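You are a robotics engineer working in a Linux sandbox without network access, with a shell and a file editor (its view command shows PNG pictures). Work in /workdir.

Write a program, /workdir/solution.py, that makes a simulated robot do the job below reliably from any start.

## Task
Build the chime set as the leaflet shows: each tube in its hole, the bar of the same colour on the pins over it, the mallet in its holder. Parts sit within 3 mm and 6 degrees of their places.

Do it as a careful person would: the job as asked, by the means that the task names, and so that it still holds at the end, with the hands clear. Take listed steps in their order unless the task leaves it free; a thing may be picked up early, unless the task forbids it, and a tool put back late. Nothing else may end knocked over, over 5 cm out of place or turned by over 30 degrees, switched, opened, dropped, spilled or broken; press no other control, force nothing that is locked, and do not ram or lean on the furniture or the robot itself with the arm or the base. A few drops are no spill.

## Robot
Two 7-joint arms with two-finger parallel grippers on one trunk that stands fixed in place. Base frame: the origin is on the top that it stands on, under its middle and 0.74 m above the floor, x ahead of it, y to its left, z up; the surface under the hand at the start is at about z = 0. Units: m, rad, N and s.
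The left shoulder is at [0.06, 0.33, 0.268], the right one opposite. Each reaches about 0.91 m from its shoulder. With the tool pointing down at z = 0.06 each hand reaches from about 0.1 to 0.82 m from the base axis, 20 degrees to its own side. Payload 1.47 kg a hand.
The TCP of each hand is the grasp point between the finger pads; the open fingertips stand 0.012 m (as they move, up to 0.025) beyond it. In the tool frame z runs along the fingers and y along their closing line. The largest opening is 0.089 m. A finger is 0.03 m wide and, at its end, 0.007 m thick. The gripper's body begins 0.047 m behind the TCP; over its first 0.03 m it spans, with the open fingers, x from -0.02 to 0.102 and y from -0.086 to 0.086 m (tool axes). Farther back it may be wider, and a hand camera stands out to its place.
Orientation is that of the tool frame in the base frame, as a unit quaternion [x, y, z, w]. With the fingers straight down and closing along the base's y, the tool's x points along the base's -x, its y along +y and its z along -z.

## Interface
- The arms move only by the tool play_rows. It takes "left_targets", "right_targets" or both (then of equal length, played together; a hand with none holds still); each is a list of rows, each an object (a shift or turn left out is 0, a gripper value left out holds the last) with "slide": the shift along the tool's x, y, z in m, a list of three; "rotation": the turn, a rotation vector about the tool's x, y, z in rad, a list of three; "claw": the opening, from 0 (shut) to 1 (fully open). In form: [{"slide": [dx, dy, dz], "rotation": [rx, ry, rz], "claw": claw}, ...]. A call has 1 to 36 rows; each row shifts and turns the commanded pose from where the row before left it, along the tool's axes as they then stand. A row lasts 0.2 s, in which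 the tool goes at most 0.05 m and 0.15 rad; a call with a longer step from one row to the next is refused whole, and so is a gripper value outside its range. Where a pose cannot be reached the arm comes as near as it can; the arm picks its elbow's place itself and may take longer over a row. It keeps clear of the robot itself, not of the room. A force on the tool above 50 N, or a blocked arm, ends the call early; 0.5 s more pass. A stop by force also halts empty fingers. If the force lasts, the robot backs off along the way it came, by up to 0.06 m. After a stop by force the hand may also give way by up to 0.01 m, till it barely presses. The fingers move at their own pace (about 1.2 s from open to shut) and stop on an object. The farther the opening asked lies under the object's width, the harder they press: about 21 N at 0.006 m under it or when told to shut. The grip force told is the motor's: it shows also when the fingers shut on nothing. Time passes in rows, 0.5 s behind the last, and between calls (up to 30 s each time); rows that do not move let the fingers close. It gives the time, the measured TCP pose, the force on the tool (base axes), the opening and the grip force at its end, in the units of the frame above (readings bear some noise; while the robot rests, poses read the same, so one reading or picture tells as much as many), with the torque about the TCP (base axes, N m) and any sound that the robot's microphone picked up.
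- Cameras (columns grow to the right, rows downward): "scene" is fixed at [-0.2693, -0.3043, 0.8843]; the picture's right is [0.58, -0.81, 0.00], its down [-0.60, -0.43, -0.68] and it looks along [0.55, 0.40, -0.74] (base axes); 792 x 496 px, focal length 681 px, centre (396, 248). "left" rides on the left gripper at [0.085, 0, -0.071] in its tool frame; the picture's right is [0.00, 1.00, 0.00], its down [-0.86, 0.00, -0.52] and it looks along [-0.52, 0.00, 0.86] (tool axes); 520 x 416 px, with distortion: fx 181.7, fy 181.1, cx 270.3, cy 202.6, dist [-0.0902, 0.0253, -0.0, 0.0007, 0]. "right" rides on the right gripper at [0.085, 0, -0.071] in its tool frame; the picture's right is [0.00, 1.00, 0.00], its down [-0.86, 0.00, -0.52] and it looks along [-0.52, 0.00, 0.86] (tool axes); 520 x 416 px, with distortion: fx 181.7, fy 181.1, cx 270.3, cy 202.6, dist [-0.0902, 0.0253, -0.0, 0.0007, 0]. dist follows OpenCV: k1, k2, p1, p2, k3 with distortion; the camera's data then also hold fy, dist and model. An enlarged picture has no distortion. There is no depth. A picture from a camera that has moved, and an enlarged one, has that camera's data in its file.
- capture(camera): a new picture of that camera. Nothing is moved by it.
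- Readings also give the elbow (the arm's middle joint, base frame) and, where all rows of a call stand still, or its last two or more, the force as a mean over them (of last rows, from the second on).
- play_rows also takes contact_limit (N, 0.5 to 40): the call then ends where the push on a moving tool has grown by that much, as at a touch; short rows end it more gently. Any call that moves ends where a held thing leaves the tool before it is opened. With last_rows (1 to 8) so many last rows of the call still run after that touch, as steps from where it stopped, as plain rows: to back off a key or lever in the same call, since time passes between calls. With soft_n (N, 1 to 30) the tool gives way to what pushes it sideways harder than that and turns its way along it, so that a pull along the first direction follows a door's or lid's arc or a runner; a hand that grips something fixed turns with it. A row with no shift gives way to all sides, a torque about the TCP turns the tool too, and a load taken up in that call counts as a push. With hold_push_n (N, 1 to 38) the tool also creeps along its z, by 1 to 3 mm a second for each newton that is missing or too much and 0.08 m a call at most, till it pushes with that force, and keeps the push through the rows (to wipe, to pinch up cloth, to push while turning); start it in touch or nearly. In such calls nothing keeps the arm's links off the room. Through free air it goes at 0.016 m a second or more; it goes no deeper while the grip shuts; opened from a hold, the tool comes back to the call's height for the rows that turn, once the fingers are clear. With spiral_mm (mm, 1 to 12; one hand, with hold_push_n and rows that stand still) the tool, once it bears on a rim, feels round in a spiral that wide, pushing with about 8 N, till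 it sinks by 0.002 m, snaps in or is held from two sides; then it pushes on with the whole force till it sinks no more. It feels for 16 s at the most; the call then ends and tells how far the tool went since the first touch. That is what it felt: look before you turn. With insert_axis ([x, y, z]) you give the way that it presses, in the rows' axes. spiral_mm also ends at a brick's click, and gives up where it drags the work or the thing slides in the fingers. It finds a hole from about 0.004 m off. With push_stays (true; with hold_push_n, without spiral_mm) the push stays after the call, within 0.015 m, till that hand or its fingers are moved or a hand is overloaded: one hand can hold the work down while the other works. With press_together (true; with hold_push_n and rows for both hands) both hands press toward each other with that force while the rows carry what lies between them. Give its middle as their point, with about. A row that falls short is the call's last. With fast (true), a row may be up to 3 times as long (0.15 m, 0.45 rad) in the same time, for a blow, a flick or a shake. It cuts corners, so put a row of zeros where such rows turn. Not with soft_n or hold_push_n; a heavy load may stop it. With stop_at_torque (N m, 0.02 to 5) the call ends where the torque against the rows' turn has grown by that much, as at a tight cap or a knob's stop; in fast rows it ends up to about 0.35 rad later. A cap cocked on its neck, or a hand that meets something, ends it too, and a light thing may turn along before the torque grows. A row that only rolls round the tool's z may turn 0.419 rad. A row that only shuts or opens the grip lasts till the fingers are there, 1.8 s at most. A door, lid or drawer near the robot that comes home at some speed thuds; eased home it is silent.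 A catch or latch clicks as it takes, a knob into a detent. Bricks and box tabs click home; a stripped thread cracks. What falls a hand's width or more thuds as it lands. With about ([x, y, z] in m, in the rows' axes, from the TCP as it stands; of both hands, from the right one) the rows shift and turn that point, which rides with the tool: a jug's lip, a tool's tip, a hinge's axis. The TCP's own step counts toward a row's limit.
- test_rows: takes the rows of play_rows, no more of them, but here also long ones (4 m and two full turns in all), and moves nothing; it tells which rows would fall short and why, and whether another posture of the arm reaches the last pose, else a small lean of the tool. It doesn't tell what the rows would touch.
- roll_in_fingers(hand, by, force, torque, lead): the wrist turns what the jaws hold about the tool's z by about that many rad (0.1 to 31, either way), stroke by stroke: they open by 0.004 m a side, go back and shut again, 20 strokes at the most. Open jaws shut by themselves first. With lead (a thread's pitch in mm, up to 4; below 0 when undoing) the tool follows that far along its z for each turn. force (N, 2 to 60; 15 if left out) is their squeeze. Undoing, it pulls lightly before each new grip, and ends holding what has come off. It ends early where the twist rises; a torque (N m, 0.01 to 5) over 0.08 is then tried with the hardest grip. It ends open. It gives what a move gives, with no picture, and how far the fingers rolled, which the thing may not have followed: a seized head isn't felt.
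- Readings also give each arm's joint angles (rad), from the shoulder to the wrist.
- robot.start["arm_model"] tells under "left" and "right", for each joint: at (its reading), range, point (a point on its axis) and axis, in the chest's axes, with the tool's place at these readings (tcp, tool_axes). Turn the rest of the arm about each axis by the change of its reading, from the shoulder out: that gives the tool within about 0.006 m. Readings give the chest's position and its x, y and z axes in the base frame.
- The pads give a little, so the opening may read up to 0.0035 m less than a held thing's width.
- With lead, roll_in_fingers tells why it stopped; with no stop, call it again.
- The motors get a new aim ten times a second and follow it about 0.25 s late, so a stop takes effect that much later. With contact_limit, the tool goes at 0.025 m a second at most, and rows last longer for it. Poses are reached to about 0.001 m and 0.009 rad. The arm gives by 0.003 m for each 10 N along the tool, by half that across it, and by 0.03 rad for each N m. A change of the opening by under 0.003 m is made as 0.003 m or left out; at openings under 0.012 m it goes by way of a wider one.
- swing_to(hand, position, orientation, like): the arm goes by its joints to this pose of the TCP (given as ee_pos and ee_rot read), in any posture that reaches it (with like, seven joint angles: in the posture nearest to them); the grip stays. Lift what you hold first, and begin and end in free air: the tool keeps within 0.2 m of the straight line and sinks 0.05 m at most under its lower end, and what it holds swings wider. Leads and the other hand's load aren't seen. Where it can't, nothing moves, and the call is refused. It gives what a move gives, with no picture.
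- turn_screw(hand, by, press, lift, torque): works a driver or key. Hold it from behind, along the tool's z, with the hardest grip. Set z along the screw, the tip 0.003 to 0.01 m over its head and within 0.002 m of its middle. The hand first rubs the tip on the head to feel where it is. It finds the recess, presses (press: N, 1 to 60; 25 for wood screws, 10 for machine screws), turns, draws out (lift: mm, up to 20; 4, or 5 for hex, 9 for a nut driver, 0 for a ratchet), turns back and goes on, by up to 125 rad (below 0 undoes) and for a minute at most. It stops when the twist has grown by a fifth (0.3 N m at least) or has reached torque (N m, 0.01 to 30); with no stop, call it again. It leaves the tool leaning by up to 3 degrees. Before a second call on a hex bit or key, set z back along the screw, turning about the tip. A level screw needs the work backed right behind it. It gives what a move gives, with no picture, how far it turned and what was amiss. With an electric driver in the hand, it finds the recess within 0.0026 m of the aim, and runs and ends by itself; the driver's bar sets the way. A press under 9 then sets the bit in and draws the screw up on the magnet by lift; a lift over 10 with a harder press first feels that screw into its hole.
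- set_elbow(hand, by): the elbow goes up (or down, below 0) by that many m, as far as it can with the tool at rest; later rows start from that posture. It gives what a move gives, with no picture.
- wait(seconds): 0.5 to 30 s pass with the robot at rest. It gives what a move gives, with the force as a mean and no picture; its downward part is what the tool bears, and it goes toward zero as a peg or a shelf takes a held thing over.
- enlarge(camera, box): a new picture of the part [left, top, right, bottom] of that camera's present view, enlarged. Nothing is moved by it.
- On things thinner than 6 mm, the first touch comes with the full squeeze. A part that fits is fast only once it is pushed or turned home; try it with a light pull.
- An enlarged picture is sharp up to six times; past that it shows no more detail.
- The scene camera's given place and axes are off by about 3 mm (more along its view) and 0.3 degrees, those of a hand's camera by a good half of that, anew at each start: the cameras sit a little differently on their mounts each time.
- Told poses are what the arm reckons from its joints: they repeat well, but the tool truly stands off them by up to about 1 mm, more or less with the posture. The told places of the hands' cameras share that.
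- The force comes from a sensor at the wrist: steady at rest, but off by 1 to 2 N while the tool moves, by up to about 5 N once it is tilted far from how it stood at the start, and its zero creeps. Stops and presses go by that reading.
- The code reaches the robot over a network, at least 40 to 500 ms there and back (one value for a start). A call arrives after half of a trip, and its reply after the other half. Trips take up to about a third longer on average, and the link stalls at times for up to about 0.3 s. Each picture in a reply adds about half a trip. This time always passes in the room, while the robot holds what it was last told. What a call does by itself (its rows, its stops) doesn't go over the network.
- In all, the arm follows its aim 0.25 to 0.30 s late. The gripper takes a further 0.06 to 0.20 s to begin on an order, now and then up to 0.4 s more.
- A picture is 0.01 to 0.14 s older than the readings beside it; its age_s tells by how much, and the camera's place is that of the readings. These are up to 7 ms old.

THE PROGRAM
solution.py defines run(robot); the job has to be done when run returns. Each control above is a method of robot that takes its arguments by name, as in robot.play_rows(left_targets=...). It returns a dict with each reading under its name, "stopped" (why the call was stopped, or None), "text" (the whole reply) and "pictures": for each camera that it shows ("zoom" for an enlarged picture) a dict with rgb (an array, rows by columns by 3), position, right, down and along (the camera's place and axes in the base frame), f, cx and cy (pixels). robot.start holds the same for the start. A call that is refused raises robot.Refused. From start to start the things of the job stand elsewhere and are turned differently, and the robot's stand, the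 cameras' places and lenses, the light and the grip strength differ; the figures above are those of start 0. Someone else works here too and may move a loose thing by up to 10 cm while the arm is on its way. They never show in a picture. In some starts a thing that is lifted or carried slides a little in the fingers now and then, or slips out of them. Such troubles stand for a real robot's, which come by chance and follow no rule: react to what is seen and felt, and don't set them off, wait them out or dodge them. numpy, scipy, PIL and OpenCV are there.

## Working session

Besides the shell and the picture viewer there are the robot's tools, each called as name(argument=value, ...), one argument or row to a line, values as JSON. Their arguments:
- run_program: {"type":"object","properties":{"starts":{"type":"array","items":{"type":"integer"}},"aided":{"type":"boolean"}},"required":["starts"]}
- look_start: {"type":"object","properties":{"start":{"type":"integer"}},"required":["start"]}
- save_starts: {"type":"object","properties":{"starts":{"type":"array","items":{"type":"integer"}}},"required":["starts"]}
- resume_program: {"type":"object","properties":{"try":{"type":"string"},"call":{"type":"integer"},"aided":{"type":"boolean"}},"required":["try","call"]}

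Start 0 reads:
time_s: 0.0
left_ee_pos: [0.3841, 0.0765, 0.3855]
left_ee_rot: [0.001, 1.0, 0.0, 0.0]
left_contact_force: [0.0, 0.0, 0.0]
left_wrist_torque: [0.0, 0.0, 0.0]
left_finger_gap: 0.0888
left_grip_force: 0.1
left_joint angles: [0.81, -0.211, -0.126, 1.812, -0.026, 1.539, -2.456]
left_elbow: [0.058, 0.3421, 0.565]
right_ee_pos: [0.3787, -0.2657, 0.3429]
right_ee_rot: [0.0, 1.0, 0.0, 0.0]
right_contact_force: [0.0, 0.0, 0.0]
right_wrist_torque: [0.0, 0.0, 0.0]
right_finger_gap: 0.0888
right_grip_force: 0.1
right_joint angles: [1.283, -0.782, -0.705, 2.164, -0.475, 1.618, -2.428]
right_elbow: [0.0419, -0.51, 0.504]
chest position: [-0.0, 0.0, 0.268]
chest axes: [[1.0, -0.0002, 0.0], [0.0002, 1.0, 0.0], [0.0, 0.0, 1.0]]
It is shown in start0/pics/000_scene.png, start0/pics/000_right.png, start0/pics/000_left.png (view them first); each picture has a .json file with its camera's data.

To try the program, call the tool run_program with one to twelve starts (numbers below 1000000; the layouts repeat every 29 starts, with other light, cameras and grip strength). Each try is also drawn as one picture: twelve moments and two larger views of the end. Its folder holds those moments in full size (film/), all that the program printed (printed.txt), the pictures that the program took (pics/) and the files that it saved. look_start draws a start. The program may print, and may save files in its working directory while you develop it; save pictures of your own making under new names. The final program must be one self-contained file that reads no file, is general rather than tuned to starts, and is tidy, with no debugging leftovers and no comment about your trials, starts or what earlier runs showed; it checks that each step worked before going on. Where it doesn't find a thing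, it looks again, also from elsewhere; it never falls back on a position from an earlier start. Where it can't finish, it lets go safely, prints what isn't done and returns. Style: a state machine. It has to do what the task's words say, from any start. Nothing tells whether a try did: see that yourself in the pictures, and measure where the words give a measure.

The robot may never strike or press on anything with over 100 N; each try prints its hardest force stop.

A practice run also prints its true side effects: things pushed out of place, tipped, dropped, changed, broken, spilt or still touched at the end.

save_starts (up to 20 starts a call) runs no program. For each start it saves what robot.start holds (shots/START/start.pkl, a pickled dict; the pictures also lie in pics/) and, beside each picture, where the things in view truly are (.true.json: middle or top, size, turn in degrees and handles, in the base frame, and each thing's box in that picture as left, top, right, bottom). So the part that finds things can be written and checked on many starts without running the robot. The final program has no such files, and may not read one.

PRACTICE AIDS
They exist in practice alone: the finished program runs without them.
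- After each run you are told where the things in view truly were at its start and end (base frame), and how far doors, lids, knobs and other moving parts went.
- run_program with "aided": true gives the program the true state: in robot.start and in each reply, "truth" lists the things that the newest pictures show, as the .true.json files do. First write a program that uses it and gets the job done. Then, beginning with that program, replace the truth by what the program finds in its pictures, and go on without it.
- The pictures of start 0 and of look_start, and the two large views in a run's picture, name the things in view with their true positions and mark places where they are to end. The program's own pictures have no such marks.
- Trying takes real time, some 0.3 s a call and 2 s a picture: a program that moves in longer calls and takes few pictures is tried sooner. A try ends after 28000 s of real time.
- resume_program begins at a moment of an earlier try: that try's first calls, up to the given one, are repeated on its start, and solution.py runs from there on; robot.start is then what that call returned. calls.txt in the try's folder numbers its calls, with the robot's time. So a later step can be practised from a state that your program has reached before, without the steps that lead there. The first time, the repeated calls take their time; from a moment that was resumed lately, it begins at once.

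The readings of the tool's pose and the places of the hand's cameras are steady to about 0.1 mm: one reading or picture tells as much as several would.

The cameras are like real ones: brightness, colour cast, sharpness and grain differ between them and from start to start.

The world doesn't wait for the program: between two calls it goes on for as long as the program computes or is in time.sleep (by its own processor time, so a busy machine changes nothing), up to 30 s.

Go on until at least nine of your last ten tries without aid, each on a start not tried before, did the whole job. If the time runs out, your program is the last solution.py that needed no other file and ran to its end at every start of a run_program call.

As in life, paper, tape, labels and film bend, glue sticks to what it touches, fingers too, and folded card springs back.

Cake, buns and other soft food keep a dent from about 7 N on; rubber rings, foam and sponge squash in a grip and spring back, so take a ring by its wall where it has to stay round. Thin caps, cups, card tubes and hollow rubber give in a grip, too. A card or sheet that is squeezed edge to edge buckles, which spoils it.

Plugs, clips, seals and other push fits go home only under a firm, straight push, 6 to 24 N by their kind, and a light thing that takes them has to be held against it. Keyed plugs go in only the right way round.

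```bash
cd /workdir; ls -laR . | head -50; cat start0/pics/*.json; nproc; free -g; python3 --version; pip list 2>/dev/null
```

```text
.:
total 16
drwxr-xr-x  4 agent agent 4096 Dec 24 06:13 .
drwxr-xr-x 22 root  root  4096 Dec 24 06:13 ..
drwxr-xr-x  2 agent agent 4096 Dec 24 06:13 pics
drwxr-xr-x  3 agent agent 4096 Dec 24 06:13 start0

./pics:
total 8
drwxr-xr-x 2 agent agent 4096 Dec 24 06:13 .
drwxr-xr-x 4 agent agent 4096 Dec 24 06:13 ..

./start0:
total 12
drwxr-xr-x 3 agent agent 4096 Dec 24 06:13 .
drwxr-xr-x 4 agent agent 4096 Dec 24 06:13 ..
drwxr-xr-x 2 agent agent 4096 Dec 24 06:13 pics

./start0/pics:
total 1164
drwxr-xr-x 2 agent agent   4096 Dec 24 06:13 .
drwxr-xr-x 3 agent agent   4096 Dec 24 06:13 ..
-rw-r--r-- 1 agent agent    271 Jan  1  1970 000_left.json
-rw-r--r-- 1 agent agent 297727 Jan  1  1970 000_left.png
-rw-r--r-- 1 agent agent    271 Jan  1  1970 000_right.json
-rw-r--r-- 1 agent agent 299913 Jan  1  1970 000_right.png
-rw-r--r-- 1 agent agent    198 Jan  1  1970 000_scene.json
-rw-r--r-- 1 agent agent 568888 Jan  1  1970 000_scene.png
{"position": [0.2988, 0.0777, 0.456], "right": [-0.0002, 1.0, -0.001], "down": [0.8553, 0.0007, 0.5182], "along": [0.5182, -0.0007, -0.8553], "f": 181.7, "cx": 270.3, "cy": 202.6, "fy": 181.1, "dist": [-0.0902, 0.0253, -0.0, 0.0007, 0], "model": "radial", "age_s": 0.038}{"position": [0.2929, -0.2641, 0.4132], "right": [-0.0003, 1.0, -0.0003], "down": [0.8551, 0.0003, 0.5185], "along": [0.5185, -0.0, -0.8551], "f": 181.7, "cx": 270.3, "cy": 202.6, "fy": 181.1, "dist": [-0.0902, 0.0253, -0.0, 0.0007, 0], "model": "radial", "age_s": 0.017}{"position": [-0.2693, -0.3043, 0.8843], "right": [0.5844, -0.8115, 0.0], "down": [-0.5972, -0.43, -0.6771], "along": [0.5495, 0.3957, -0.7359], "f": 681.4, "cx": 396.0, "cy":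 248.0, "age_s": 0.124}2
               total        used        free      shared  buff/cache   available
Mem:               3           0           3           0           0           3
Swap:              0           0           0
Python 3.13.15
```

View /workdir/start0/pics/000_scene.png

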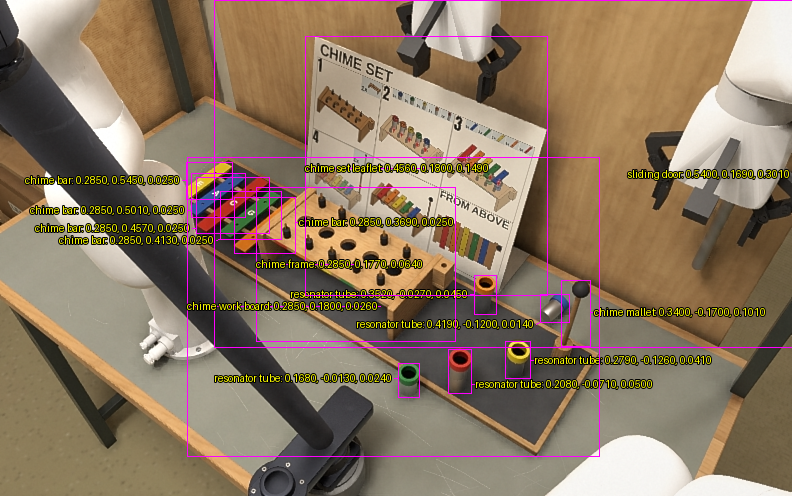

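View /workdir/start0/pics/000_left.png

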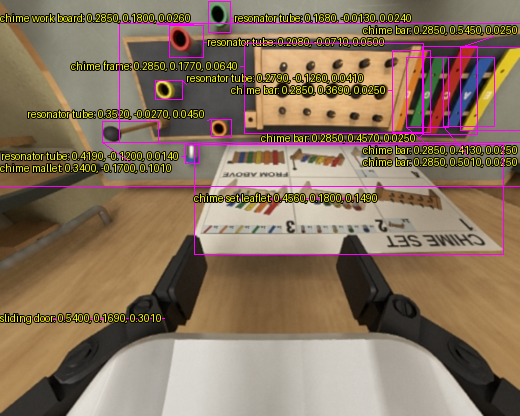

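View /workdir/start0/pics/000_right.png

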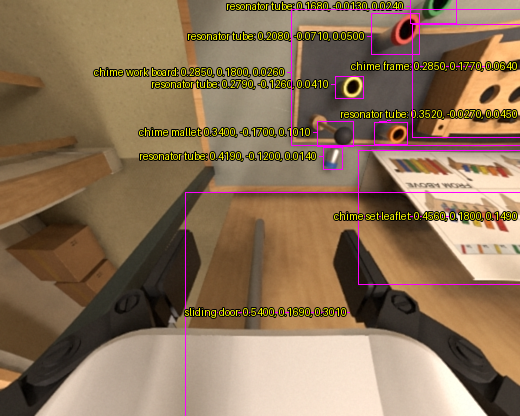

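save_starts(
  starts=[0,1,2,3,4,5,6,7,8,9,10,11,12,13,14],
)

```text
shots/0: start.pkl, pics/000_scene.true.json, pics/000_right.true.json, pics/000_left.true.json
shots/1: start.pkl, pics/000_scene.true.json, pics/000_right.true.json, pics/000_left.true.json
shots/2: start.pkl, pics/000_scene.true.json, pics/000_right.true.json, pics/000_left.true.json
shots/3: start.pkl, pics/000_scene.true.json, pics/000_right.true.json, pics/000_left.true.json
shots/4: start.pkl, pics/000_scene.true.json, pics/000_right.true.json, pics/000_left.true.json
shots/5: start.pkl, pics/000_scene.true.json, pics/000_right.true.json, pics/000_left.true.json
shots/6: start.pkl, pics/000_scene.true.json, pics/000_right.true.json, pics/000_left.true.json
shots/7: start.pkl, pics/000_scene.true.json, pics/000_right.true.json, pics/000_left.true.json
shots/8: start.pkl, pics/000_scene.true.json, pics/000_right.true.json, pics/000_left.true.json
shots/9: start.pkl, pics/000_scene.true.json, pics/000_right.true.json, pics/000_left.true.json
shots/10: start.pkl, pics/000_scene.true.json, pics/000_right.true.json, pics/000_left.true.json
shots/11: start.pkl, pics/000_scene.true.json, pics/000_right.true.json, pics/000_left.true.json
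shots/12: start.pkl, pics/000_scene.true.json, pics/000_right.true.json, pics/000_left.true.json
shots/13: start.pkl, pics/000_scene.true.json, pics/000_right.true.json, pics/000_left.true.json
shots/14: start.pkl, pics/000_scene.true.json, pics/000_right.true.json, pics/000_left.true.json
```

```bash
cd /workdir; ls -R shots | head -40; python3 -c "
import numpy, scipy, cv2, PIL; print(numpy.__version__, scipy.__version__, cv2.__version__, PIL.__version__)"; python3 -c "import matplotlib"
```

```text
shots:
0
1
10
11
12
13
14
2
3
4
5
6
7
8
9

shots/0:
pics
start.pkl

shots/0/pics:
000_left.json
000_left.png
000_left.true.json
000_right.json
000_right.png
000_right.true.json
000_scene.json
000_scene.png
000_scene.true.json

shots/1:
pics
start.pkl

shots/1/pics:
000_left.json
000_left.png
000_left.true.json
2.3.5 1.16.1 4.12.0 12.3.0Traceback (most recent call last):
  File "<string>", line 1, in <module>
    import matplotlib
ModuleNotFoundError: No module named 'matplotlib'
```

```bash
cd /workdir; cat shots/0/pics/000_scene.true.json; echo; python3 -c "
import pickle
d=pickle.load(open('shots/0/start.pkl','rb'))
for k,v in d.items():
    if k=='pictures':
        for c,p in v.items(): print(c,{a:(b if a!='rgb' else b.shape) for a,b in p.items()})
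    else: print(k,':',v)
"
```

```text
{"time_s": 0.0, "things": [{"name": "resonator tube", "centre": [0.208, -0.071, 0.05], "size": [0.03, 0.029, 0.075], "yaw": 141.0, "tilt": 0, "foot_top_z": [0.012, 0.087], "box": [448, 349, 471, 393]}, {"name": "chime bar", "centre": [0.285, 0.457, 0.025], "size": [0.026, 0.158, 0.005], "yaw": -90.0, "tilt": 0, "foot_top_z": [0.022, 0.027], "box": [196, 177, 269, 233]}, {"name": "resonator tube", "centre": [0.352, -0.027, 0.045], "size": [0.03, 0.029, 0.066], "yaw": -29.0, "tilt": 0, "foot_top_z": [0.012, 0.078], "box": [474, 275, 496, 314]}, {"name": "chime bar", "centre": [0.285, 0.369, 0.025], "size": [0.026, 0.149, 0.005], "yaw": -90.0, "tilt": 0, "foot_top_z": [0.022, 0.027], "box": [234, 197, 295, 253]}, {"name": "resonator tube", "centre": [0.279, -0.126, 0.041], "size": [0.03, 0.029, 0.058], "yaw": -46.0, "tilt": 0, "foot_top_z": [0.012, 0.07], "box": [505, 341, 530, 378]}, {"name": "chime bar", "centre": [0.285, 0.545, 0.025], "size": [0.026, 0.141, 0.005], "yaw": -90.0, "tilt": 0, "foot_top_z": [0.022, 0.027], "box": [186, 162, 232, 199]}, {"name": "resonator tube", "centre": [0.168, -0.013, 0.024], "size": [0.03, 0.029, 0.048], "yaw": -28.0, "tilt": 0, "foot_top_z": [0.0, 0.048], "box": [398, 363, 419, 397]}, {"name": "chime bar", "centre": [0.285, 0.413, 0.025], "size": [0.026, 0.129, 0.005], "yaw": -90.0, "tilt": 0, "foot_top_z": [0.022, 0.027], "box": [220, 191, 281, 239]}, {"name": "resonator tube", "centre": [0.419, -0.12, 0.014], "size": [0.03, 0.029, 0.042], "yaw": 78.0, "tilt": 86, "foot_top_z": [-0.002, 0.03], "box": [540, 294, 569, 322]}, {"name": "chime bar", "centre": [0.285, 0.501, 0.025], "size": [0.026, 0.122, 0.005], "yaw": -90.0, "tilt": 0, "foot_top_z": [0.022, 0.027], "box": [191, 173, 245, 217]}, {"name":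 "chime mallet", "centre": [0.34, -0.17, 0.101], "size": [0.024, 0.024, 0.177], "yaw": -90.0, "tilt": 0, "foot_top_z": [0.012, 0.189], "box": [561, 280, 590, 346]}, {"name": "sliding door", "centre": [0.54, 0.169, 0.301], "handles": [[0.485, -0.28, 0.285]], "moves": "slides", "axis": [0.0, 1.0, 0.0], "now": 0.97, "shut_open": [0.0, 0.97], "box": [214, 0, 792, 347]}, {"name": "chime set leaflet", "centre": [0.456, 0.18, 0.149], "size": [0.42, 0.11, 0.297], "yaw": -90.0, "tilt": 0, "foot_top_z": [0.0, 0.297], "box": [305, 36, 547, 295]}, {"name": "chime frame", "centre": [0.285, 0.177, 0.064], "size": [0.298, 0.136, 0.104], "yaw": -90.0, "tilt": 0, "foot_top_z": [0.012, 0.116], "box": [256, 187, 455, 341]}, {"name": "chime work board", "centre": [0.285, 0.18, 0.026], "size": [0.79, 0.2, 0.052], "yaw": -90.0, "tilt": 0, "foot_top_z": [0.0, 0.052], "box": [187, 157, 599, 456]}]}
stopped : None
text : time_s: 0.0
left_ee_pos: [0.3841, 0.0765, 0.3855]
left_ee_rot: [0.001, 1.0, 0.0, 0.0]
left_contact_force: [0.0, 0.0, 0.0]
left_wrist_torque: [0.0, 0.0, 0.0]
left_finger_gap: 0.0888
left_grip_force: 0.1
left_joint angles: [0.81, -0.211, -0.126, 1.812, -0.026, 1.539, -2.456]
left_elbow: [0.058, 0.3421, 0.565]
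right_ee_pos: [0.3787, -0.2657, 0.3429]
right_ee_rot: [0.0, 1.0, 0.0, 0.0]
right_contact_force: [0.0, 0.0, 0.0]
right_wrist_torque: [0.0, 0.0, 0.0]
right_finger_gap: 0.0888
right_grip_force: 0.1
right_joint angles: [1.283, -0.782, -0.705, 2.164, -0.475, 1.618, -2.428]
right_elbow: [0.0419, -0.51, 0.504]
chest position: [-0.0, 0.0, 0.268]
chest axes: [[1.0, -0.0002, 0.0], [0.0002, 1.0, 0.0], [0.0, 0.0, 1.0]]
time_s : 0.0
left_ee_pos : [0.3841, 0.0765, 0.3855]
left_ee_rot : [0.001, 1.0, 0.0, 0.0]
left_contact_force : [0.0, 0.0, 0.0]
left_wrist_torque : [0.0, 0.0, 0.0]
left_finger_gap : 0.0888
left_grip_force : 0.1
left_joint angles : [0.81, -0.211, -0.126, 1.812, -0.026, 1.539, -2.456]
left_elbow : [0.058, 0.3421, 0.565]
right_ee_pos : [0.3787, -0.2657, 0.3429]
right_ee_rot : [0.0, 1.0, 0.0, 0.0]
right_contact_force : [0.0, 0.0, 0.0]
right_wrist_torque : [0.0, 0.0, 0.0]
right_finger_gap : 0.0888
right_grip_force : 0.1
right_joint angles : [1.283, -0.782, -0.705, 2.164, -0.475, 1.618, -2.428]
right_elbow : [0.0419, -0.51, 0.504]
chest position : [-0.0, 0.0, 0.268]
chest axes : [[1.0, -0.0002, 0.0], [0.0002, 1.0, 0.0], [0.0, 0.0, 1.0]]
scene {'position': array([-0.2693, -0.3043,  0.8843]), 'right': array([ 0.5844, -0.8115,  0.    ]), 'down': array([-0.5972, -0.43  , -0.6771]), 'along': array([ 0.5495,  0.3957, -0.7359]), 'f': 681.4, 'cx': 396.0, 'cy': 248.0, 'age_s': 0.124, 'rgb': (496, 792, 3)}
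right {'position': array([ 0.2929, -0.2641,  0.4132]), 'right': array([-3.e-04,  1.e+00, -3.e-04]), 'down': array([8.551e-01, 3.000e-04, 5.185e-01]), 'along': array([ 0.5185, -0.    , -0.8551]), 'f': 181.7, 'cx': 270.3, 'cy': 202.6, 'fy': 181.1, 'dist': array([-0.0902,  0.0253, -0.    ,  0.0007,  0.    ]), 'model': 'radial', 'age_s': 0.017, 'rgb': (416, 520, 3)}
left {'position': array([0.2988, 0.0777, 0.456 ]), 'right': array([-2.e-04,  1.e+00, -1.e-03]), 'down': array([8.553e-01, 7.000e-04, 5.182e-01]), 'along': array([ 5.182e-01, -7.000e-04, -8.553e-01]), 'f': 181.7, 'cx': 270.3, 'cy': 202.6, 'fy': 181.1, 'dist': array([-0.0902,  0.0253, -0.    ,  0.0007,  0.    ]), 'model': 'radial', 'age_s': 0.038, 'rgb': (416, 520, 3)}
arm_model : {'left': {'at': [0.80948, -0.21084, -0.12584, 1.81095, -0.02635, 1.53973, -2.45515], 'range': [[-3.05433, 3.05433], [-2.02458, 2.05949], [-3.05433, 3.05433], [-0.05236, 3.15905], [-3.05433, 3.05433], [-1.65806, 3.10669], [-3.05433, 3.05433]], 'point': [[0.06, 0.33, 0.0], [0.06, 0.33, 0.0], [0.0177, 0.3744, 0.2865], [0.0576, 0.3421, 0.2974], [0.3254, 0.1249, 0.3643], [0.3254, 0.1249, 0.3643], [0.3841, 0.0767, 0.2673]], 'axis': [[0.0, 0.0, -1.0], [0.724, 0.6898, 0.0], [0.1444, -0.1515, -0.9779], [0.6336, 0.7732, -0.0263], [-0.7726, 0.6341, 0.031], [0.6345, 0.773, 0.0], [-0.0001, 0.0001, 1.0]], 'slides': [False, False, False, False, False, False, False], 'tcp': [0.3841, 0.0767, 0.1175], 'tool_axes': [[-1.0, 0.0008, -0.0001], [0.0008, 1.0, -0.0001], [0.0001, -0.0001, -1.0]]}, 'right': {'at': [1.28229, -0.78156, -0.70529, 2.16351, -0.47508, 1.61844, -2.4274], 'range': [[-3.05433, 3.05433], [-2.02458, 2.05949], [-3.05433, 3.05433], [-0.05236, 3.15905], [-3.05433, 3.05433], [-1.65806, 3.10669], [-3.05433, 3.05433]], 'point': [[0.06, -0.33, 0.0],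 [0.06, -0.33, 0.0], [0.0013, -0.5279, 0.208], [0.042, -0.5103, 0.2362], [0.3212, -0.3153, 0.3216], [0.3212, -0.3153, 0.3216], [0.3788, -0.2655, 0.2246]], 'axis': [[0.0, 0.0, 1.0], [-0.9586, 0.2846, 0.0], [-0.2005, -0.6753, 0.7098], [-0.599, 0.6578, 0.4566], [0.755, 0.6539, 0.0484], [-0.6547, 0.7559, -0.0002], [0.0007, 0.0003, -1.0]], 'slides': [False, False, False, False, False, False, False], 'tcp': [0.3789, -0.2655, 0.0748], 'tool_axes': [[-1.0, 0.0004, -0.0007], [0.0004, 1.0, 0.0003], [0.0007, 0.0003, -1.0]]}}
```

View /workdir/shots/0/pics/000_scene.png

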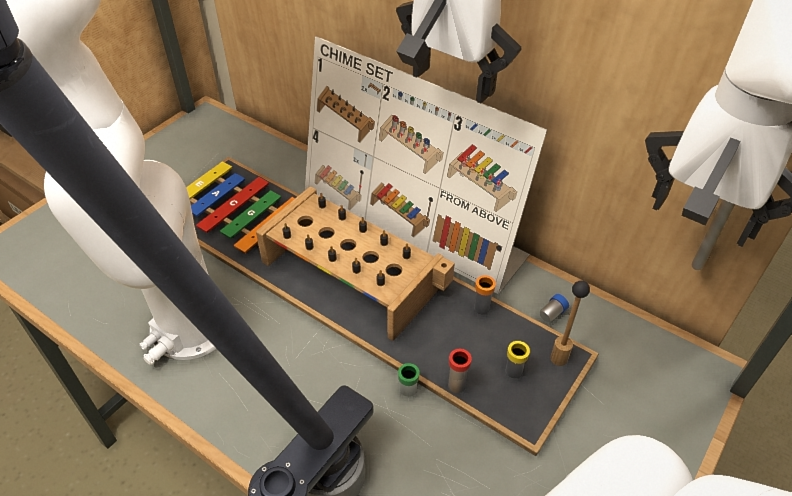

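save_starts(
  starts=[15,16,17,18,19,20,21,22,23,24,25,26,27,28],
)

```text
shots/15: start.pkl, pics/000_scene.true.json, pics/000_right.true.json, pics/000_left.true.json
shots/16: start.pkl, pics/000_scene.true.json, pics/000_right.true.json, pics/000_left.true.json
shots/17: start.pkl, pics/000_scene.true.json, pics/000_right.true.json, pics/000_left.true.json
shots/18: start.pkl, pics/000_scene.true.json, pics/000_right.true.json, pics/000_left.true.json
shots/19: start.pkl, pics/000_scene.true.json, pics/000_right.true.json, pics/000_left.true.json
shots/20: start.pkl, pics/000_scene.true.json, pics/000_right.true.json, pics/000_left.true.json
shots/21: start.pkl, pics/000_scene.true.json, pics/000_right.true.json, pics/000_left.true.json
shots/22: start.pkl, pics/000_scene.true.json, pics/000_right.true.json, pics/000_left.true.json
shots/23: start.pkl, pics/000_scene.true.json, pics/000_right.true.json, pics/000_left.true.json
shots/24: start.pkl, pics/000_scene.true.json, pics/000_right.true.json, pics/000_left.true.json
shots/25: start.pkl, pics/000_scene.true.json, pics/000_right.true.json, pics/000_left.true.json
shots/26: start.pkl, pics/000_scene.true.json, pics/000_right.true.json, pics/000_left.true.json
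shots/27: start.pkl, pics/000_scene.true.json, pics/000_right.true.json, pics/000_left.true.json
shots/28: start.pkl, pics/000_scene.true.json, pics/000_right.true.json, pics/000_left.true.json
```

```bash
cd /workdir; mkdir -p dev view; cat > dev/mont.py <<'E'
import sys, cv2, numpy as np
def mont(files, out, cols=2, scale=1.0):
    ims=[cv2.imread(f) if isinstance(f,str) else f for f in files]
    ims=[cv2.resize(i,None,fx=scale,fy=scale,interpolation=cv2.INTER_AREA if scale<1 else cv2.INTER_CUBIC) for i in ims]
    h=max(i.shape[0] for i in ims); w=max(i.shape[1] for i in ims)
    rows=(len(ims)+cols-1)//cols
    M=np.zeros((rows*h,cols*w,3),np.uint8)
    for k,i in enumerate(ims):
        M[k//cols*h:k//cols*h+i.shape[0],k%cols*w:k%cols*w+i.shape[1]]=i
    cv2.imwrite(out,M)
if __name__=='__main__':
    mont(sys.argv[4:],sys.argv[1],int(sys.argv[2]),float(sys.argv[3]))
E
python3 dev/mont.py view/m1.png 2 1.0 shots/{1,2,3,4,5,6}/pics/000_scene.png
python3 - <<'E'
import json,glob
for s in range(29):
    T={}
    for c in ['scene','left','right']:
        try: d=json.load(open(f'shots/{s}/pics/000_{c}.true.json'))
        except: continue
        for t in d['things']:
            T[(t['name'],tuple(t.get('centre',[])))]=t
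    print('---',s)
    for k in sorted(T):
        t=T[k]
        if t['name'] in ('chime bar',): continue
        if s>7 and t['name'] not in ('chime frame','chime mallet') and t.get('tilt',0)<20: continue
        print('  ',t['name'],t.get('centre'),t.get('size'),t.get('yaw'),t.get('tilt'),t.get('foot_top_z'))
E
```

```text
--- 0
   chime frame [0.285, 0.177, 0.064] [0.298, 0.136, 0.104] -90.0 0 [0.012, 0.116]
   chime mallet [0.34, -0.17, 0.101] [0.024, 0.024, 0.177] -90.0 0 [0.012, 0.189]
   chime set leaflet [0.456, 0.18, 0.149] [0.42, 0.11, 0.297] -90.0 0 [0.0, 0.297]
   chime work board [0.285, 0.18, 0.026] [0.79, 0.2, 0.052] -90.0 0 [0.0, 0.052]
   resonator tube [0.168, -0.013, 0.024] [0.03, 0.029, 0.048] -28.0 0 [0.0, 0.048]
   resonator tube [0.208, -0.071, 0.05] [0.03, 0.029, 0.075] 141.0 0 [0.012, 0.087]
   resonator tube [0.279, -0.126, 0.041] [0.03, 0.029, 0.058] -46.0 0 [0.012, 0.07]
   resonator tube [0.352, -0.027, 0.045] [0.03, 0.029, 0.066] -29.0 0 [0.012, 0.078]
   resonator tube [0.419, -0.12, 0.014] [0.03, 0.029, 0.042] 78.0 86 [-0.002, 0.03]
   sliding door [0.54, 0.169, 0.301] None None None None
--- 1
   chime frame [0.235, 0.127, 0.064] [0.298, 0.136, 0.104] -90.0 0 [0.012, 0.116]
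   chime mallet [0.29, -0.22, 0.101] [0.024, 0.024, 0.177] -90.0 0 [0.012, 0.189]
   chime set leaflet [0.406, 0.13, 0.149] [0.42, 0.11, 0.297] -90.0 0 [0.0, 0.297]
   chime work board [0.235, 0.13, 0.026] [0.79, 0.2, 0.052] -90.0 0 [0.0, 0.052]
   resonator tube [0.15, -0.238, 0.041] [0.03, 0.029, 0.058] 135.0 0 [0.012, 0.07]
   resonator tube [0.17, -0.12, 0.05] [0.03, 0.029, 0.075] -152.0 0 [0.012, 0.087]
   resonator tube [0.233, -0.121, 0.033] [0.03, 0.029, 0.042] -88.0 0 [0.012, 0.054]
   resonator tube [0.285, -0.07, 0.045] [0.03, 0.029, 0.066] -90.0 0 [0.012, 0.078]
   resonator tube [0.324, -0.126, 0.036] [0.03, 0.029, 0.048] -127.0 0 [0.012, 0.06]
   sliding door [0.49, 0.119, 0.301] None None None None
--- 2
   chime frame [0.235, 0.127, 0.064] [0.298, 0.136, 0.104] -90.0 0 [0.012, 0.116]
   chime mallet [0.29, -0.22, 0.101] [0.024, 0.024, 0.177] -90.0 0 [0.012, 0.189]
   chime set leaflet [0.406, 0.13, 0.149] [0.42, 0.11, 0.297] -90.0 0 [0.0, 0.297]
   chime work board [0.235, 0.13, 0.026] [0.79, 0.2, 0.052] -90.0 0 [0.0, 0.052]
   resonator tube [0.087, -0.03, 0.014] [0.03, 0.029, 0.042] 83.0 86 [-0.007, 0.034]
   resonator tube [0.12, -0.23, 0.029] [0.03, 0.029, 0.058] 123.0 0 [0.0, 0.058]
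   resonator tube [0.149, -0.1, 0.05] [0.03, 0.029, 0.075] -90.0 0 [0.012, 0.087]
   resonator tube [0.238, -0.055, 0.036] [0.03, 0.029, 0.048] -174.0 0 [0.012, 0.06]
   resonator tube [0.285, -0.07, 0.045] [0.03, 0.029, 0.066] -90.0 0 [0.012, 0.078]
   sliding door [0.49, 0.119, 0.301] None None None None
--- 3
   chime frame [0.235, 0.127, 0.064] [0.298, 0.136, 0.104] -90.0 0 [0.012, 0.116]
   chime mallet [0.29, -0.22, 0.101] [0.024, 0.024, 0.177] -90.0 0 [0.012, 0.189]
   chime set leaflet [0.406, 0.13, 0.149] [0.42, 0.11, 0.297] -90.0 0 [0.0, 0.297]
   chime work board [0.235, 0.13, 0.026] [0.79, 0.2, 0.052] -90.0 0 [0.0, 0.052]
   resonator tube [0.136, -0.131, 0.05] [0.03, 0.029, 0.075] 110.0 0 [0.012, 0.087]
   resonator tube [0.144, -0.074, 0.033] [0.03, 0.029, 0.042] -156.0 0 [0.012, 0.054]
   resonator tube [0.206, -0.124, 0.036] [0.03, 0.029, 0.048] 41.0 0 [0.012, 0.06]
   resonator tube [0.241, -0.256, 0.041] [0.03, 0.029, 0.058] -131.0 0 [0.012, 0.07]
   resonator tube [0.299, -0.093, 0.045] [0.03, 0.029, 0.066] 150.0 0 [0.012, 0.078]
   sliding door [0.49, 0.119, 0.301] None None None None
--- 4
   chime frame [0.285, 0.177, 0.064] [0.298, 0.136, 0.104] -90.0 0 [0.012, 0.116]
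   chime mallet [0.34, -0.17, 0.101] [0.024, 0.024, 0.177] -90.0 0 [0.012, 0.189]
   chime set leaflet [0.456, 0.18, 0.149] [0.42, 0.11, 0.297] -90.0 0 [0.0, 0.297]
   chime work board [0.285, 0.18, 0.026] [0.79, 0.2, 0.052] -90.0 0 [0.0, 0.052]
   resonator tube [0.147, -0.056, 0.014] [0.03, 0.029, 0.042] 88.0 86 [-0.007, 0.034]
   resonator tube [0.159, 0.12, 0.014] [0.03, 0.029, 0.048] -104.0 86 [-0.008, 0.036]
   resonator tube [0.235, -0.08, 0.05] [0.03, 0.029, 0.075] -90.0 0 [0.012, 0.087]
   resonator tube [0.299, -0.231, 0.029] [0.03, 0.029, 0.058] -125.0 0 [0.0, 0.058]
   resonator tube [0.303, -0.018, 0.045] [0.03, 0.029, 0.066] -111.0 0 [0.012, 0.078]
   sliding door [0.54, 0.169, 0.301] None None None None
--- 5
   chime frame [0.285, 0.127, 0.064] [0.298, 0.136, 0.104] -90.0 0 [0.012, 0.116]
   chime mallet [0.34, -0.22, 0.101] [0.024, 0.024, 0.177] -90.0 0 [0.012, 0.189]
   chime set leaflet [0.456, 0.13, 0.149] [0.42, 0.11, 0.297] -90.0 0 [0.0, 0.297]
   chime work board [0.285, 0.13, 0.026] [0.79, 0.2, 0.052] -90.0 0 [0.0, 0.052]
   resonator tube [0.139, -0.104, 0.038] [0.03, 0.029, 0.075] 75.0 0 [0.0, 0.075]
   resonator tube [0.194, -0.084, 0.036] [0.03, 0.029, 0.048] 146.0 0 [0.012, 0.06]
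   resonator tube [0.278, -0.213, 0.041] [0.03, 0.029, 0.058] 111.0 0 [0.012, 0.07]
   resonator tube [0.351, -0.136, 0.033] [0.03, 0.029, 0.042] -112.0 0 [0.012, 0.054]
   resonator tube [0.362, -0.065, 0.045] [0.03, 0.029, 0.066] -175.0 0 [0.012, 0.078]
   sliding door [0.54, 0.119, 0.301] None None None None
--- 6
   chime frame [0.285, 0.127, 0.064] [0.298, 0.136, 0.104] -90.0 0 [0.012, 0.116]
   chime mallet [0.34, -0.22, 0.101] [0.024, 0.024, 0.177] -90.0 0 [0.012, 0.189]
   chime set leaflet [0.458, 0.137, 0.149] [0.42, 0.11, 0.297] -90.0 0 [0.0, 0.297]
   chime work board [0.285, 0.13, 0.026] [0.79, 0.2, 0.052] -90.0 0 [0.0, 0.052]
   resonator tube [0.219, -0.241, 0.041] [0.03, 0.029, 0.058] -125.0 0 [0.012, 0.07]
   resonator tube [0.235, -0.13, 0.05] [0.03, 0.029, 0.075] -90.0 0 [0.012, 0.087]
   resonator tube [0.362, -0.071, 0.045] [0.03, 0.029, 0.066] 73.0 0 [0.012, 0.078]
   resonator tube [0.372, -0.125, 0.036] [0.03, 0.029, 0.048] 174.0 0 [0.012, 0.06]
   resonator tube [0.421, -0.203, 0.014] [0.03, 0.029, 0.042] 113.0 86 [-0.008, 0.036]
   sliding door [0.54, 0.119, 0.301] None None None None
--- 7
   chime frame [0.285, 0.127, 0.064] [0.298, 0.136, 0.104] -90.0 0 [0.012, 0.116]
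   chime mallet [0.34, -0.22, 0.101] [0.024, 0.024, 0.177] -90.0 0 [0.012, 0.189]
   chime set leaflet [0.456, 0.13, 0.149] [0.42, 0.11, 0.297] -90.0 0 [0.0, 0.297]
   chime work board [0.285, 0.13, 0.026] [0.79, 0.2, 0.052] -90.0 0 [0.0, 0.052]
   resonator tube [0.148, 0.063, 0.014] [0.03, 0.029, 0.048] -90.0 87 [-0.007, 0.034]
   resonator tube [0.148, 0.106, 0.014] [0.03, 0.029, 0.042] 92.0 86 [-0.007, 0.034]
   resonator tube [0.154, -0.117, 0.038] [0.03, 0.029, 0.075] -14.0 0 [0.0, 0.075]
   resonator tube [0.2, -0.244, 0.041] [0.03, 0.029, 0.058] -16.0 0 [0.012, 0.07]
   resonator tube [0.357, -0.056, 0.045] [0.03, 0.029, 0.066] 175.0 0 [0.012, 0.078]
   sliding door [0.54, 0.119, 0.301] None None None None
--- 8
   chime frame [0.285, 0.177, 0.064] [0.298, 0.136, 0.104] -90.0 0 [0.012, 0.116]
   chime mallet [0.34, -0.17, 0.101] [0.024, 0.024, 0.177] -90.0 0 [0.012, 0.189]
--- 9
   chime frame [0.285, 0.127, 0.064] [0.298, 0.136, 0.104] -90.0 0 [0.012, 0.116]
   chime mallet [0.34, -0.22, 0.101] [0.024, 0.024, 0.177] -90.0 0 [0.012, 0.189]
   resonator tube [0.139, 0.163, 0.014] [0.03, 0.029, 0.048] 67.0 87 [-0.002, 0.03]
--- 10
   chime frame [0.285, 0.127, 0.064] [0.298, 0.136, 0.104] -90.0 0 [0.012, 0.116]
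   chime mallet [0.34, -0.22, 0.101] [0.024, 0.024, 0.177] -90.0 0 [0.012, 0.189]
--- 11
   chime frame [0.285, 0.027, 0.064] [0.298, 0.136, 0.104] -90.0 0 [0.012, 0.116]
   chime mallet [0.34, -0.32, 0.101] [0.024, 0.024, 0.177] -90.0 0 [0.012, 0.189]
   resonator tube [0.438, -0.332, 0.014] [0.03, 0.029, 0.048] 68.0 86 [-0.008, 0.036]
--- 12
   chime frame [0.285, 0.127, 0.064] [0.298, 0.136, 0.104] -90.0 0 [0.012, 0.116]
   chime mallet [0.34, -0.22, 0.101] [0.024, 0.024, 0.177] -90.0 0 [0.012, 0.189]
--- 13
   chime frame [0.285, 0.127, 0.064] [0.298, 0.136, 0.104] -90.0 0 [0.012, 0.116]
   chime mallet [0.34, -0.22, 0.101] [0.024, 0.024, 0.177] -90.0 0 [0.012, 0.189]
   resonator tube [0.146, -0.149, 0.014] [0.03, 0.029, 0.075] 94.0 88 [-0.008, 0.036]
--- 14
   chime frame [0.285, 0.127, 0.064] [0.298, 0.136, 0.104] -90.0 0 [0.012, 0.116]
   chime mallet [0.34, -0.22, 0.101] [0.024, 0.024, 0.177] -90.0 0 [0.012, 0.189]
--- 15
   chime frame [0.285, 0.127, 0.064] [0.298, 0.136, 0.104] -90.0 0 [0.012, 0.116]
   chime mallet [0.34, -0.22, 0.101] [0.024, 0.024, 0.177] -90.0 0 [0.012, 0.189]
   resonator tube [0.144, -0.043, 0.014] [0.03, 0.029, 0.048] -86.0 87 [-0.007, 0.034]
--- 16
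   chime frame [0.285, 0.077, 0.064] [0.298, 0.136, 0.104] -90.0 0 [0.012, 0.116]
   chime mallet [0.34, -0.27, 0.101] [0.024, 0.024, 0.177] -90.0 0 [0.012, 0.189]
   resonator tube [0.139, -0.152, 0.014] [0.03, 0.029, 0.075] 86.0 88 [-0.008, 0.036]
--- 17
   chime frame [0.285, 0.127, 0.064] [0.298, 0.136, 0.104] -90.0 0 [0.012, 0.116]
   chime mallet [0.34, -0.22, 0.101] [0.024, 0.024, 0.177] -90.0 0 [0.012, 0.189]
--- 18
   chime frame [0.285, 0.177, 0.064] [0.298, 0.136, 0.104] -90.0 0 [0.012, 0.116]
   chime mallet [0.34, -0.17, 0.101] [0.024, 0.024, 0.177] -90.0 0 [0.012, 0.189]
--- 19
   chime frame [0.285, 0.127, 0.064] [0.298, 0.136, 0.104] -90.0 0 [0.012, 0.116]
   chime mallet [0.34, -0.22, 0.101] [0.024, 0.024, 0.177] -90.0 0 [0.012, 0.189]
   resonator tube [0.224, -0.303, 0.014] [0.03, 0.029, 0.058] -5.0 87 [-0.008, 0.036]
--- 20
   chime frame [0.285, 0.127, 0.064] [0.298, 0.136, 0.104] -90.0 0 [0.012, 0.116]
   chime mallet [0.34, -0.22, 0.101] [0.024, 0.024, 0.177] -90.0 0 [0.012, 0.189]
   resonator tube [0.158, 0.078, 0.014] [0.03, 0.029, 0.048] 66.0 86 [-0.008, 0.036]
--- 21
   chime frame [0.285, 0.127, 0.064] [0.298, 0.136, 0.104] -90.0 0 [0.012, 0.116]
   chime mallet [0.34, -0.22, 0.101] [0.024, 0.024, 0.177] -90.0 0 [0.012, 0.189]
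   resonator tube [0.155, -0.22, 0.014] [0.03, 0.029, 0.058] 89.0 87 [-0.002, 0.029]
--- 22
   chime frame [0.285, 0.127, 0.064] [0.298, 0.136, 0.104] -90.0 0 [0.012, 0.116]
   chime mallet [0.34, -0.22, 0.101] [0.024, 0.024, 0.177] -90.0 0 [0.012, 0.189]
   resonator tube [0.409, -0.116, 0.014] [0.03, 0.029, 0.042] 138.0 86 [-0.007, 0.034]
--- 23
   chime frame [0.285, 0.127, 0.064] [0.298, 0.136, 0.104] -90.0 0 [0.012, 0.116]
   chime mallet [0.34, -0.22, 0.101] [0.024, 0.024, 0.177] -90.0 0 [0.012, 0.189]
   resonator tube [0.147, -0.023, 0.014] [0.03, 0.029, 0.042] 58.0 86 [-0.007, 0.034]
--- 24
   chime frame [0.235, 0.077, 0.064] [0.298, 0.136, 0.104] -90.0 0 [0.012, 0.116]
   chime mallet [0.29, -0.27, 0.101] [0.024, 0.024, 0.177] -90.0 0 [0.012, 0.189]
   resonator tube [0.37, -0.273, 0.014] [0.03, 0.029, 0.048] -104.0 87 [-0.002, 0.03]
--- 25
   chime frame [0.285, 0.127, 0.064] [0.298, 0.136, 0.104] -90.0 0 [0.012, 0.116]
   chime mallet [0.34, -0.22, 0.101] [0.024, 0.024, 0.177] -90.0 0 [0.012, 0.189]
   resonator tube [0.156, -0.251, 0.014] [0.03, 0.029, 0.058] -92.0 87 [-0.008, 0.036]
   resonator tube [0.16, 0.221, 0.014] [0.03, 0.029, 0.048] -136.0 86 [-0.008, 0.036]
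--- 26
   chime frame [0.235, 0.127, 0.064] [0.298, 0.136, 0.104] -90.0 0 [0.012, 0.116]
   chime mallet [0.29, -0.22, 0.101] [0.024, 0.024, 0.177] -90.0 0 [0.012, 0.189]
--- 27
   chime frame [0.285, 0.127, 0.064] [0.298, 0.136, 0.104] -90.0 0 [0.012, 0.116]
   chime mallet [0.34, -0.22, 0.101] [0.024, 0.024, 0.177] -90.0 0 [0.012, 0.189]
   resonator tube [0.42, -0.114, 0.014] [0.03, 0.029, 0.048] 97.0 86 [-0.008, 0.036]
--- 28
   chime frame [0.285, 0.177, 0.064] [0.298, 0.136, 0.104] -90.0 0 [0.012, 0.116]
   chime mallet [0.34, -0.17, 0.101] [0.024, 0.024, 0.177] -90.0 0 [0.012, 0.189]
   resonator tube [0.433, -0.202, 0.014] [0.03, 0.029, 0.048] -100.0 86 [-0.008, 0.036]
```

View /workdir/view/m1.png

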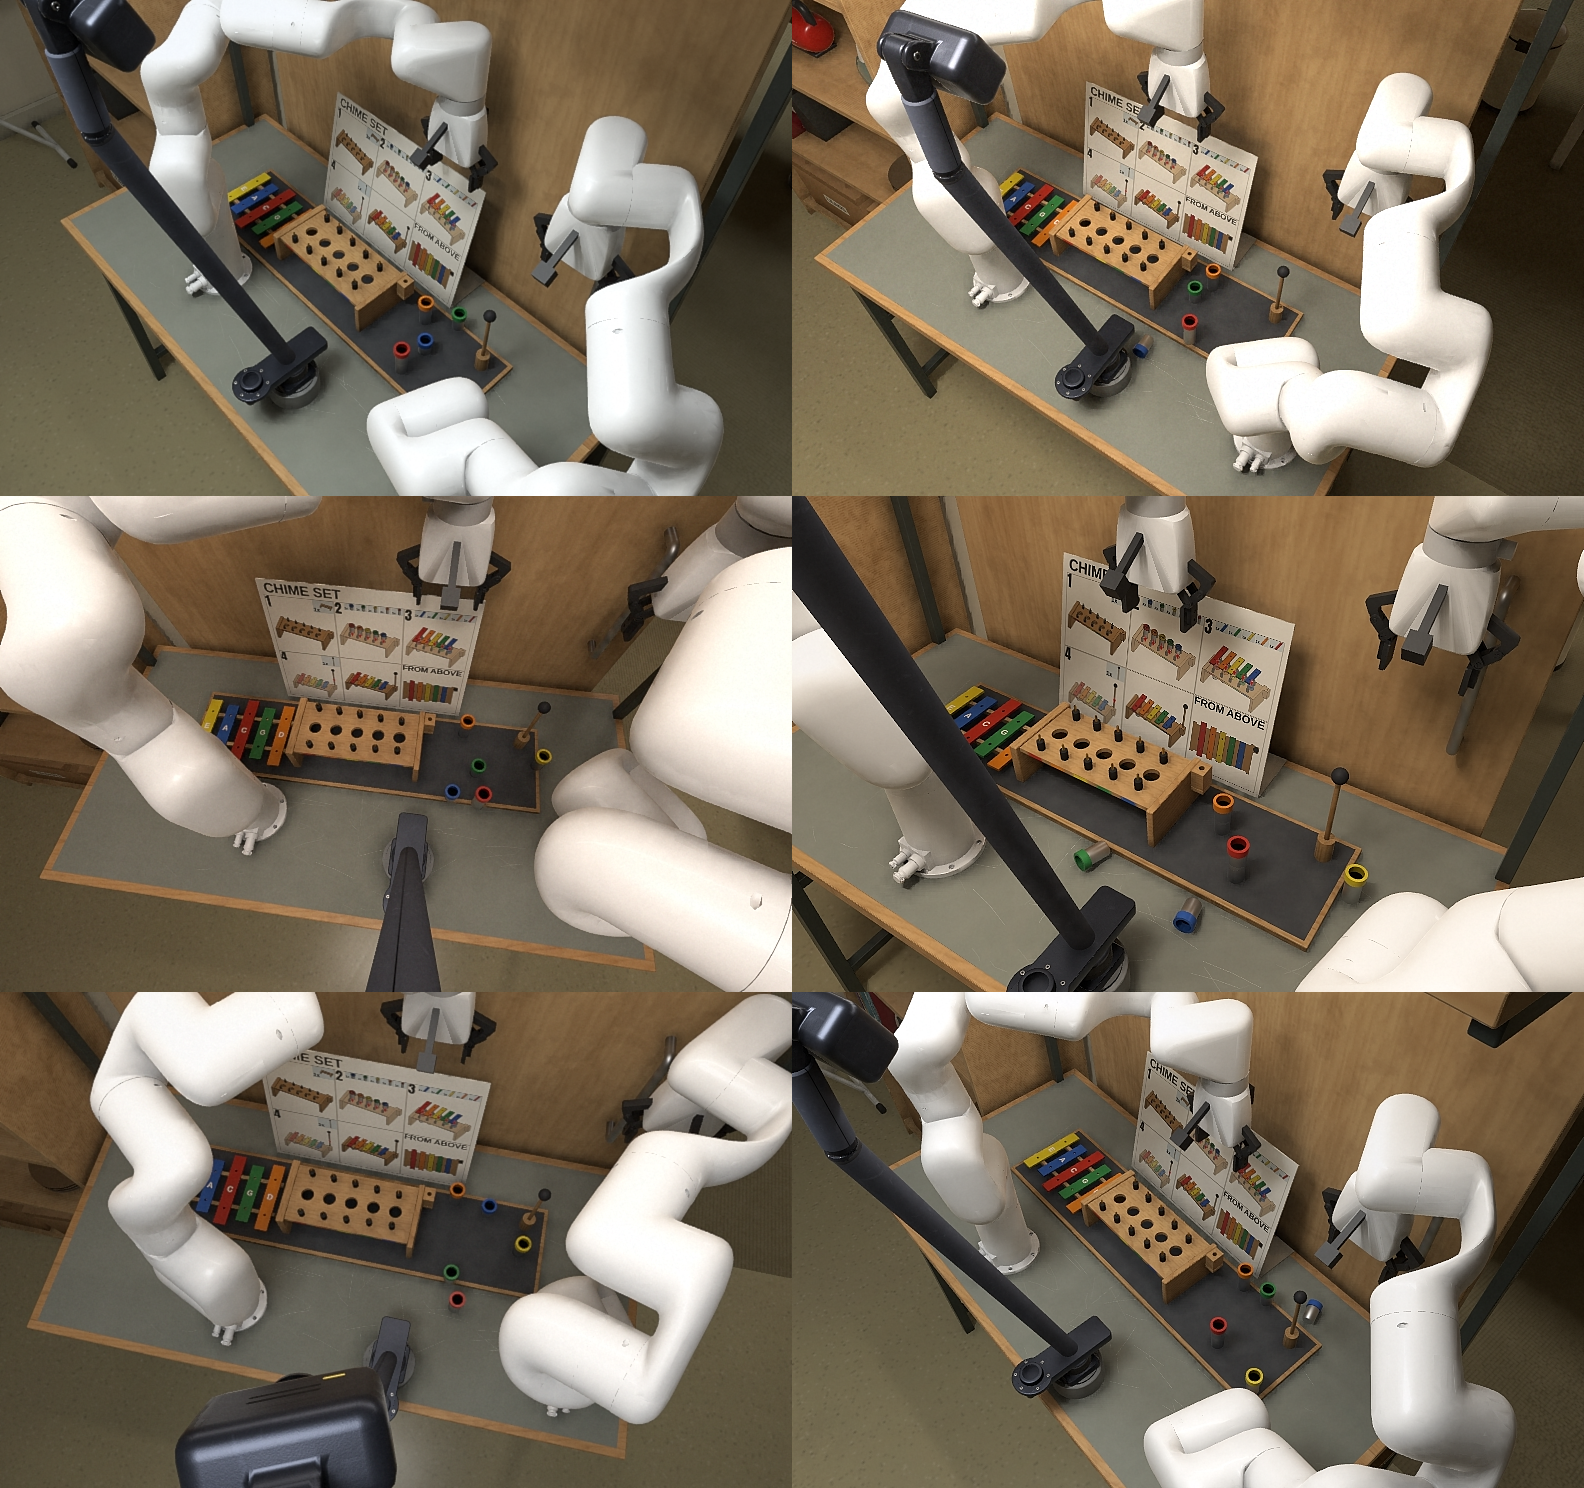

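look_start(
  start=7,
)

```text
time_s: 0.0
left_ee_pos: [0.3842, 0.0751, 0.3411]
left_ee_rot: [0.001, 1.0, 0.0, 0.001]
left_contact_force: [0.0, 0.0, 0.0]
left_wrist_torque: [0.0, 0.0, 0.0]
left_finger_gap: 0.0888
left_grip_force: 0.1
left_joint angles: [0.606, -0.225, 0.052, 1.955, 0.012, 1.412, -2.487]
left_elbow: [0.0471, 0.3362, 0.5649]
right_ee_pos: [0.3598, -0.2917, 0.3164]
right_ee_rot: [0.001, 1.0, -0.001, 0.001]
right_contact_force: [0.0, 0.0, 0.0]
right_wrist_torque: [0.0, 0.0, 0.0]
right_finger_gap: 0.0888
right_grip_force: 0.0
right_joint angles: [1.22, -0.904, -0.695, 2.292, -0.531, 1.616, -2.424]
right_elbow: [0.0212, -0.5339, 0.4811]
chest position: [0.0001, 0.0001, 0.2679]
chest axes: [[1.0, -0.0002, 0.0], [0.0002, 1.0, 0.0], [0.0, 0.0, 1.0]]
pictures: runs/003_start7/pics/000_scene.png, runs/003_start7/pics/000_right.png, runs/003_start7/pics/000_left.png
```

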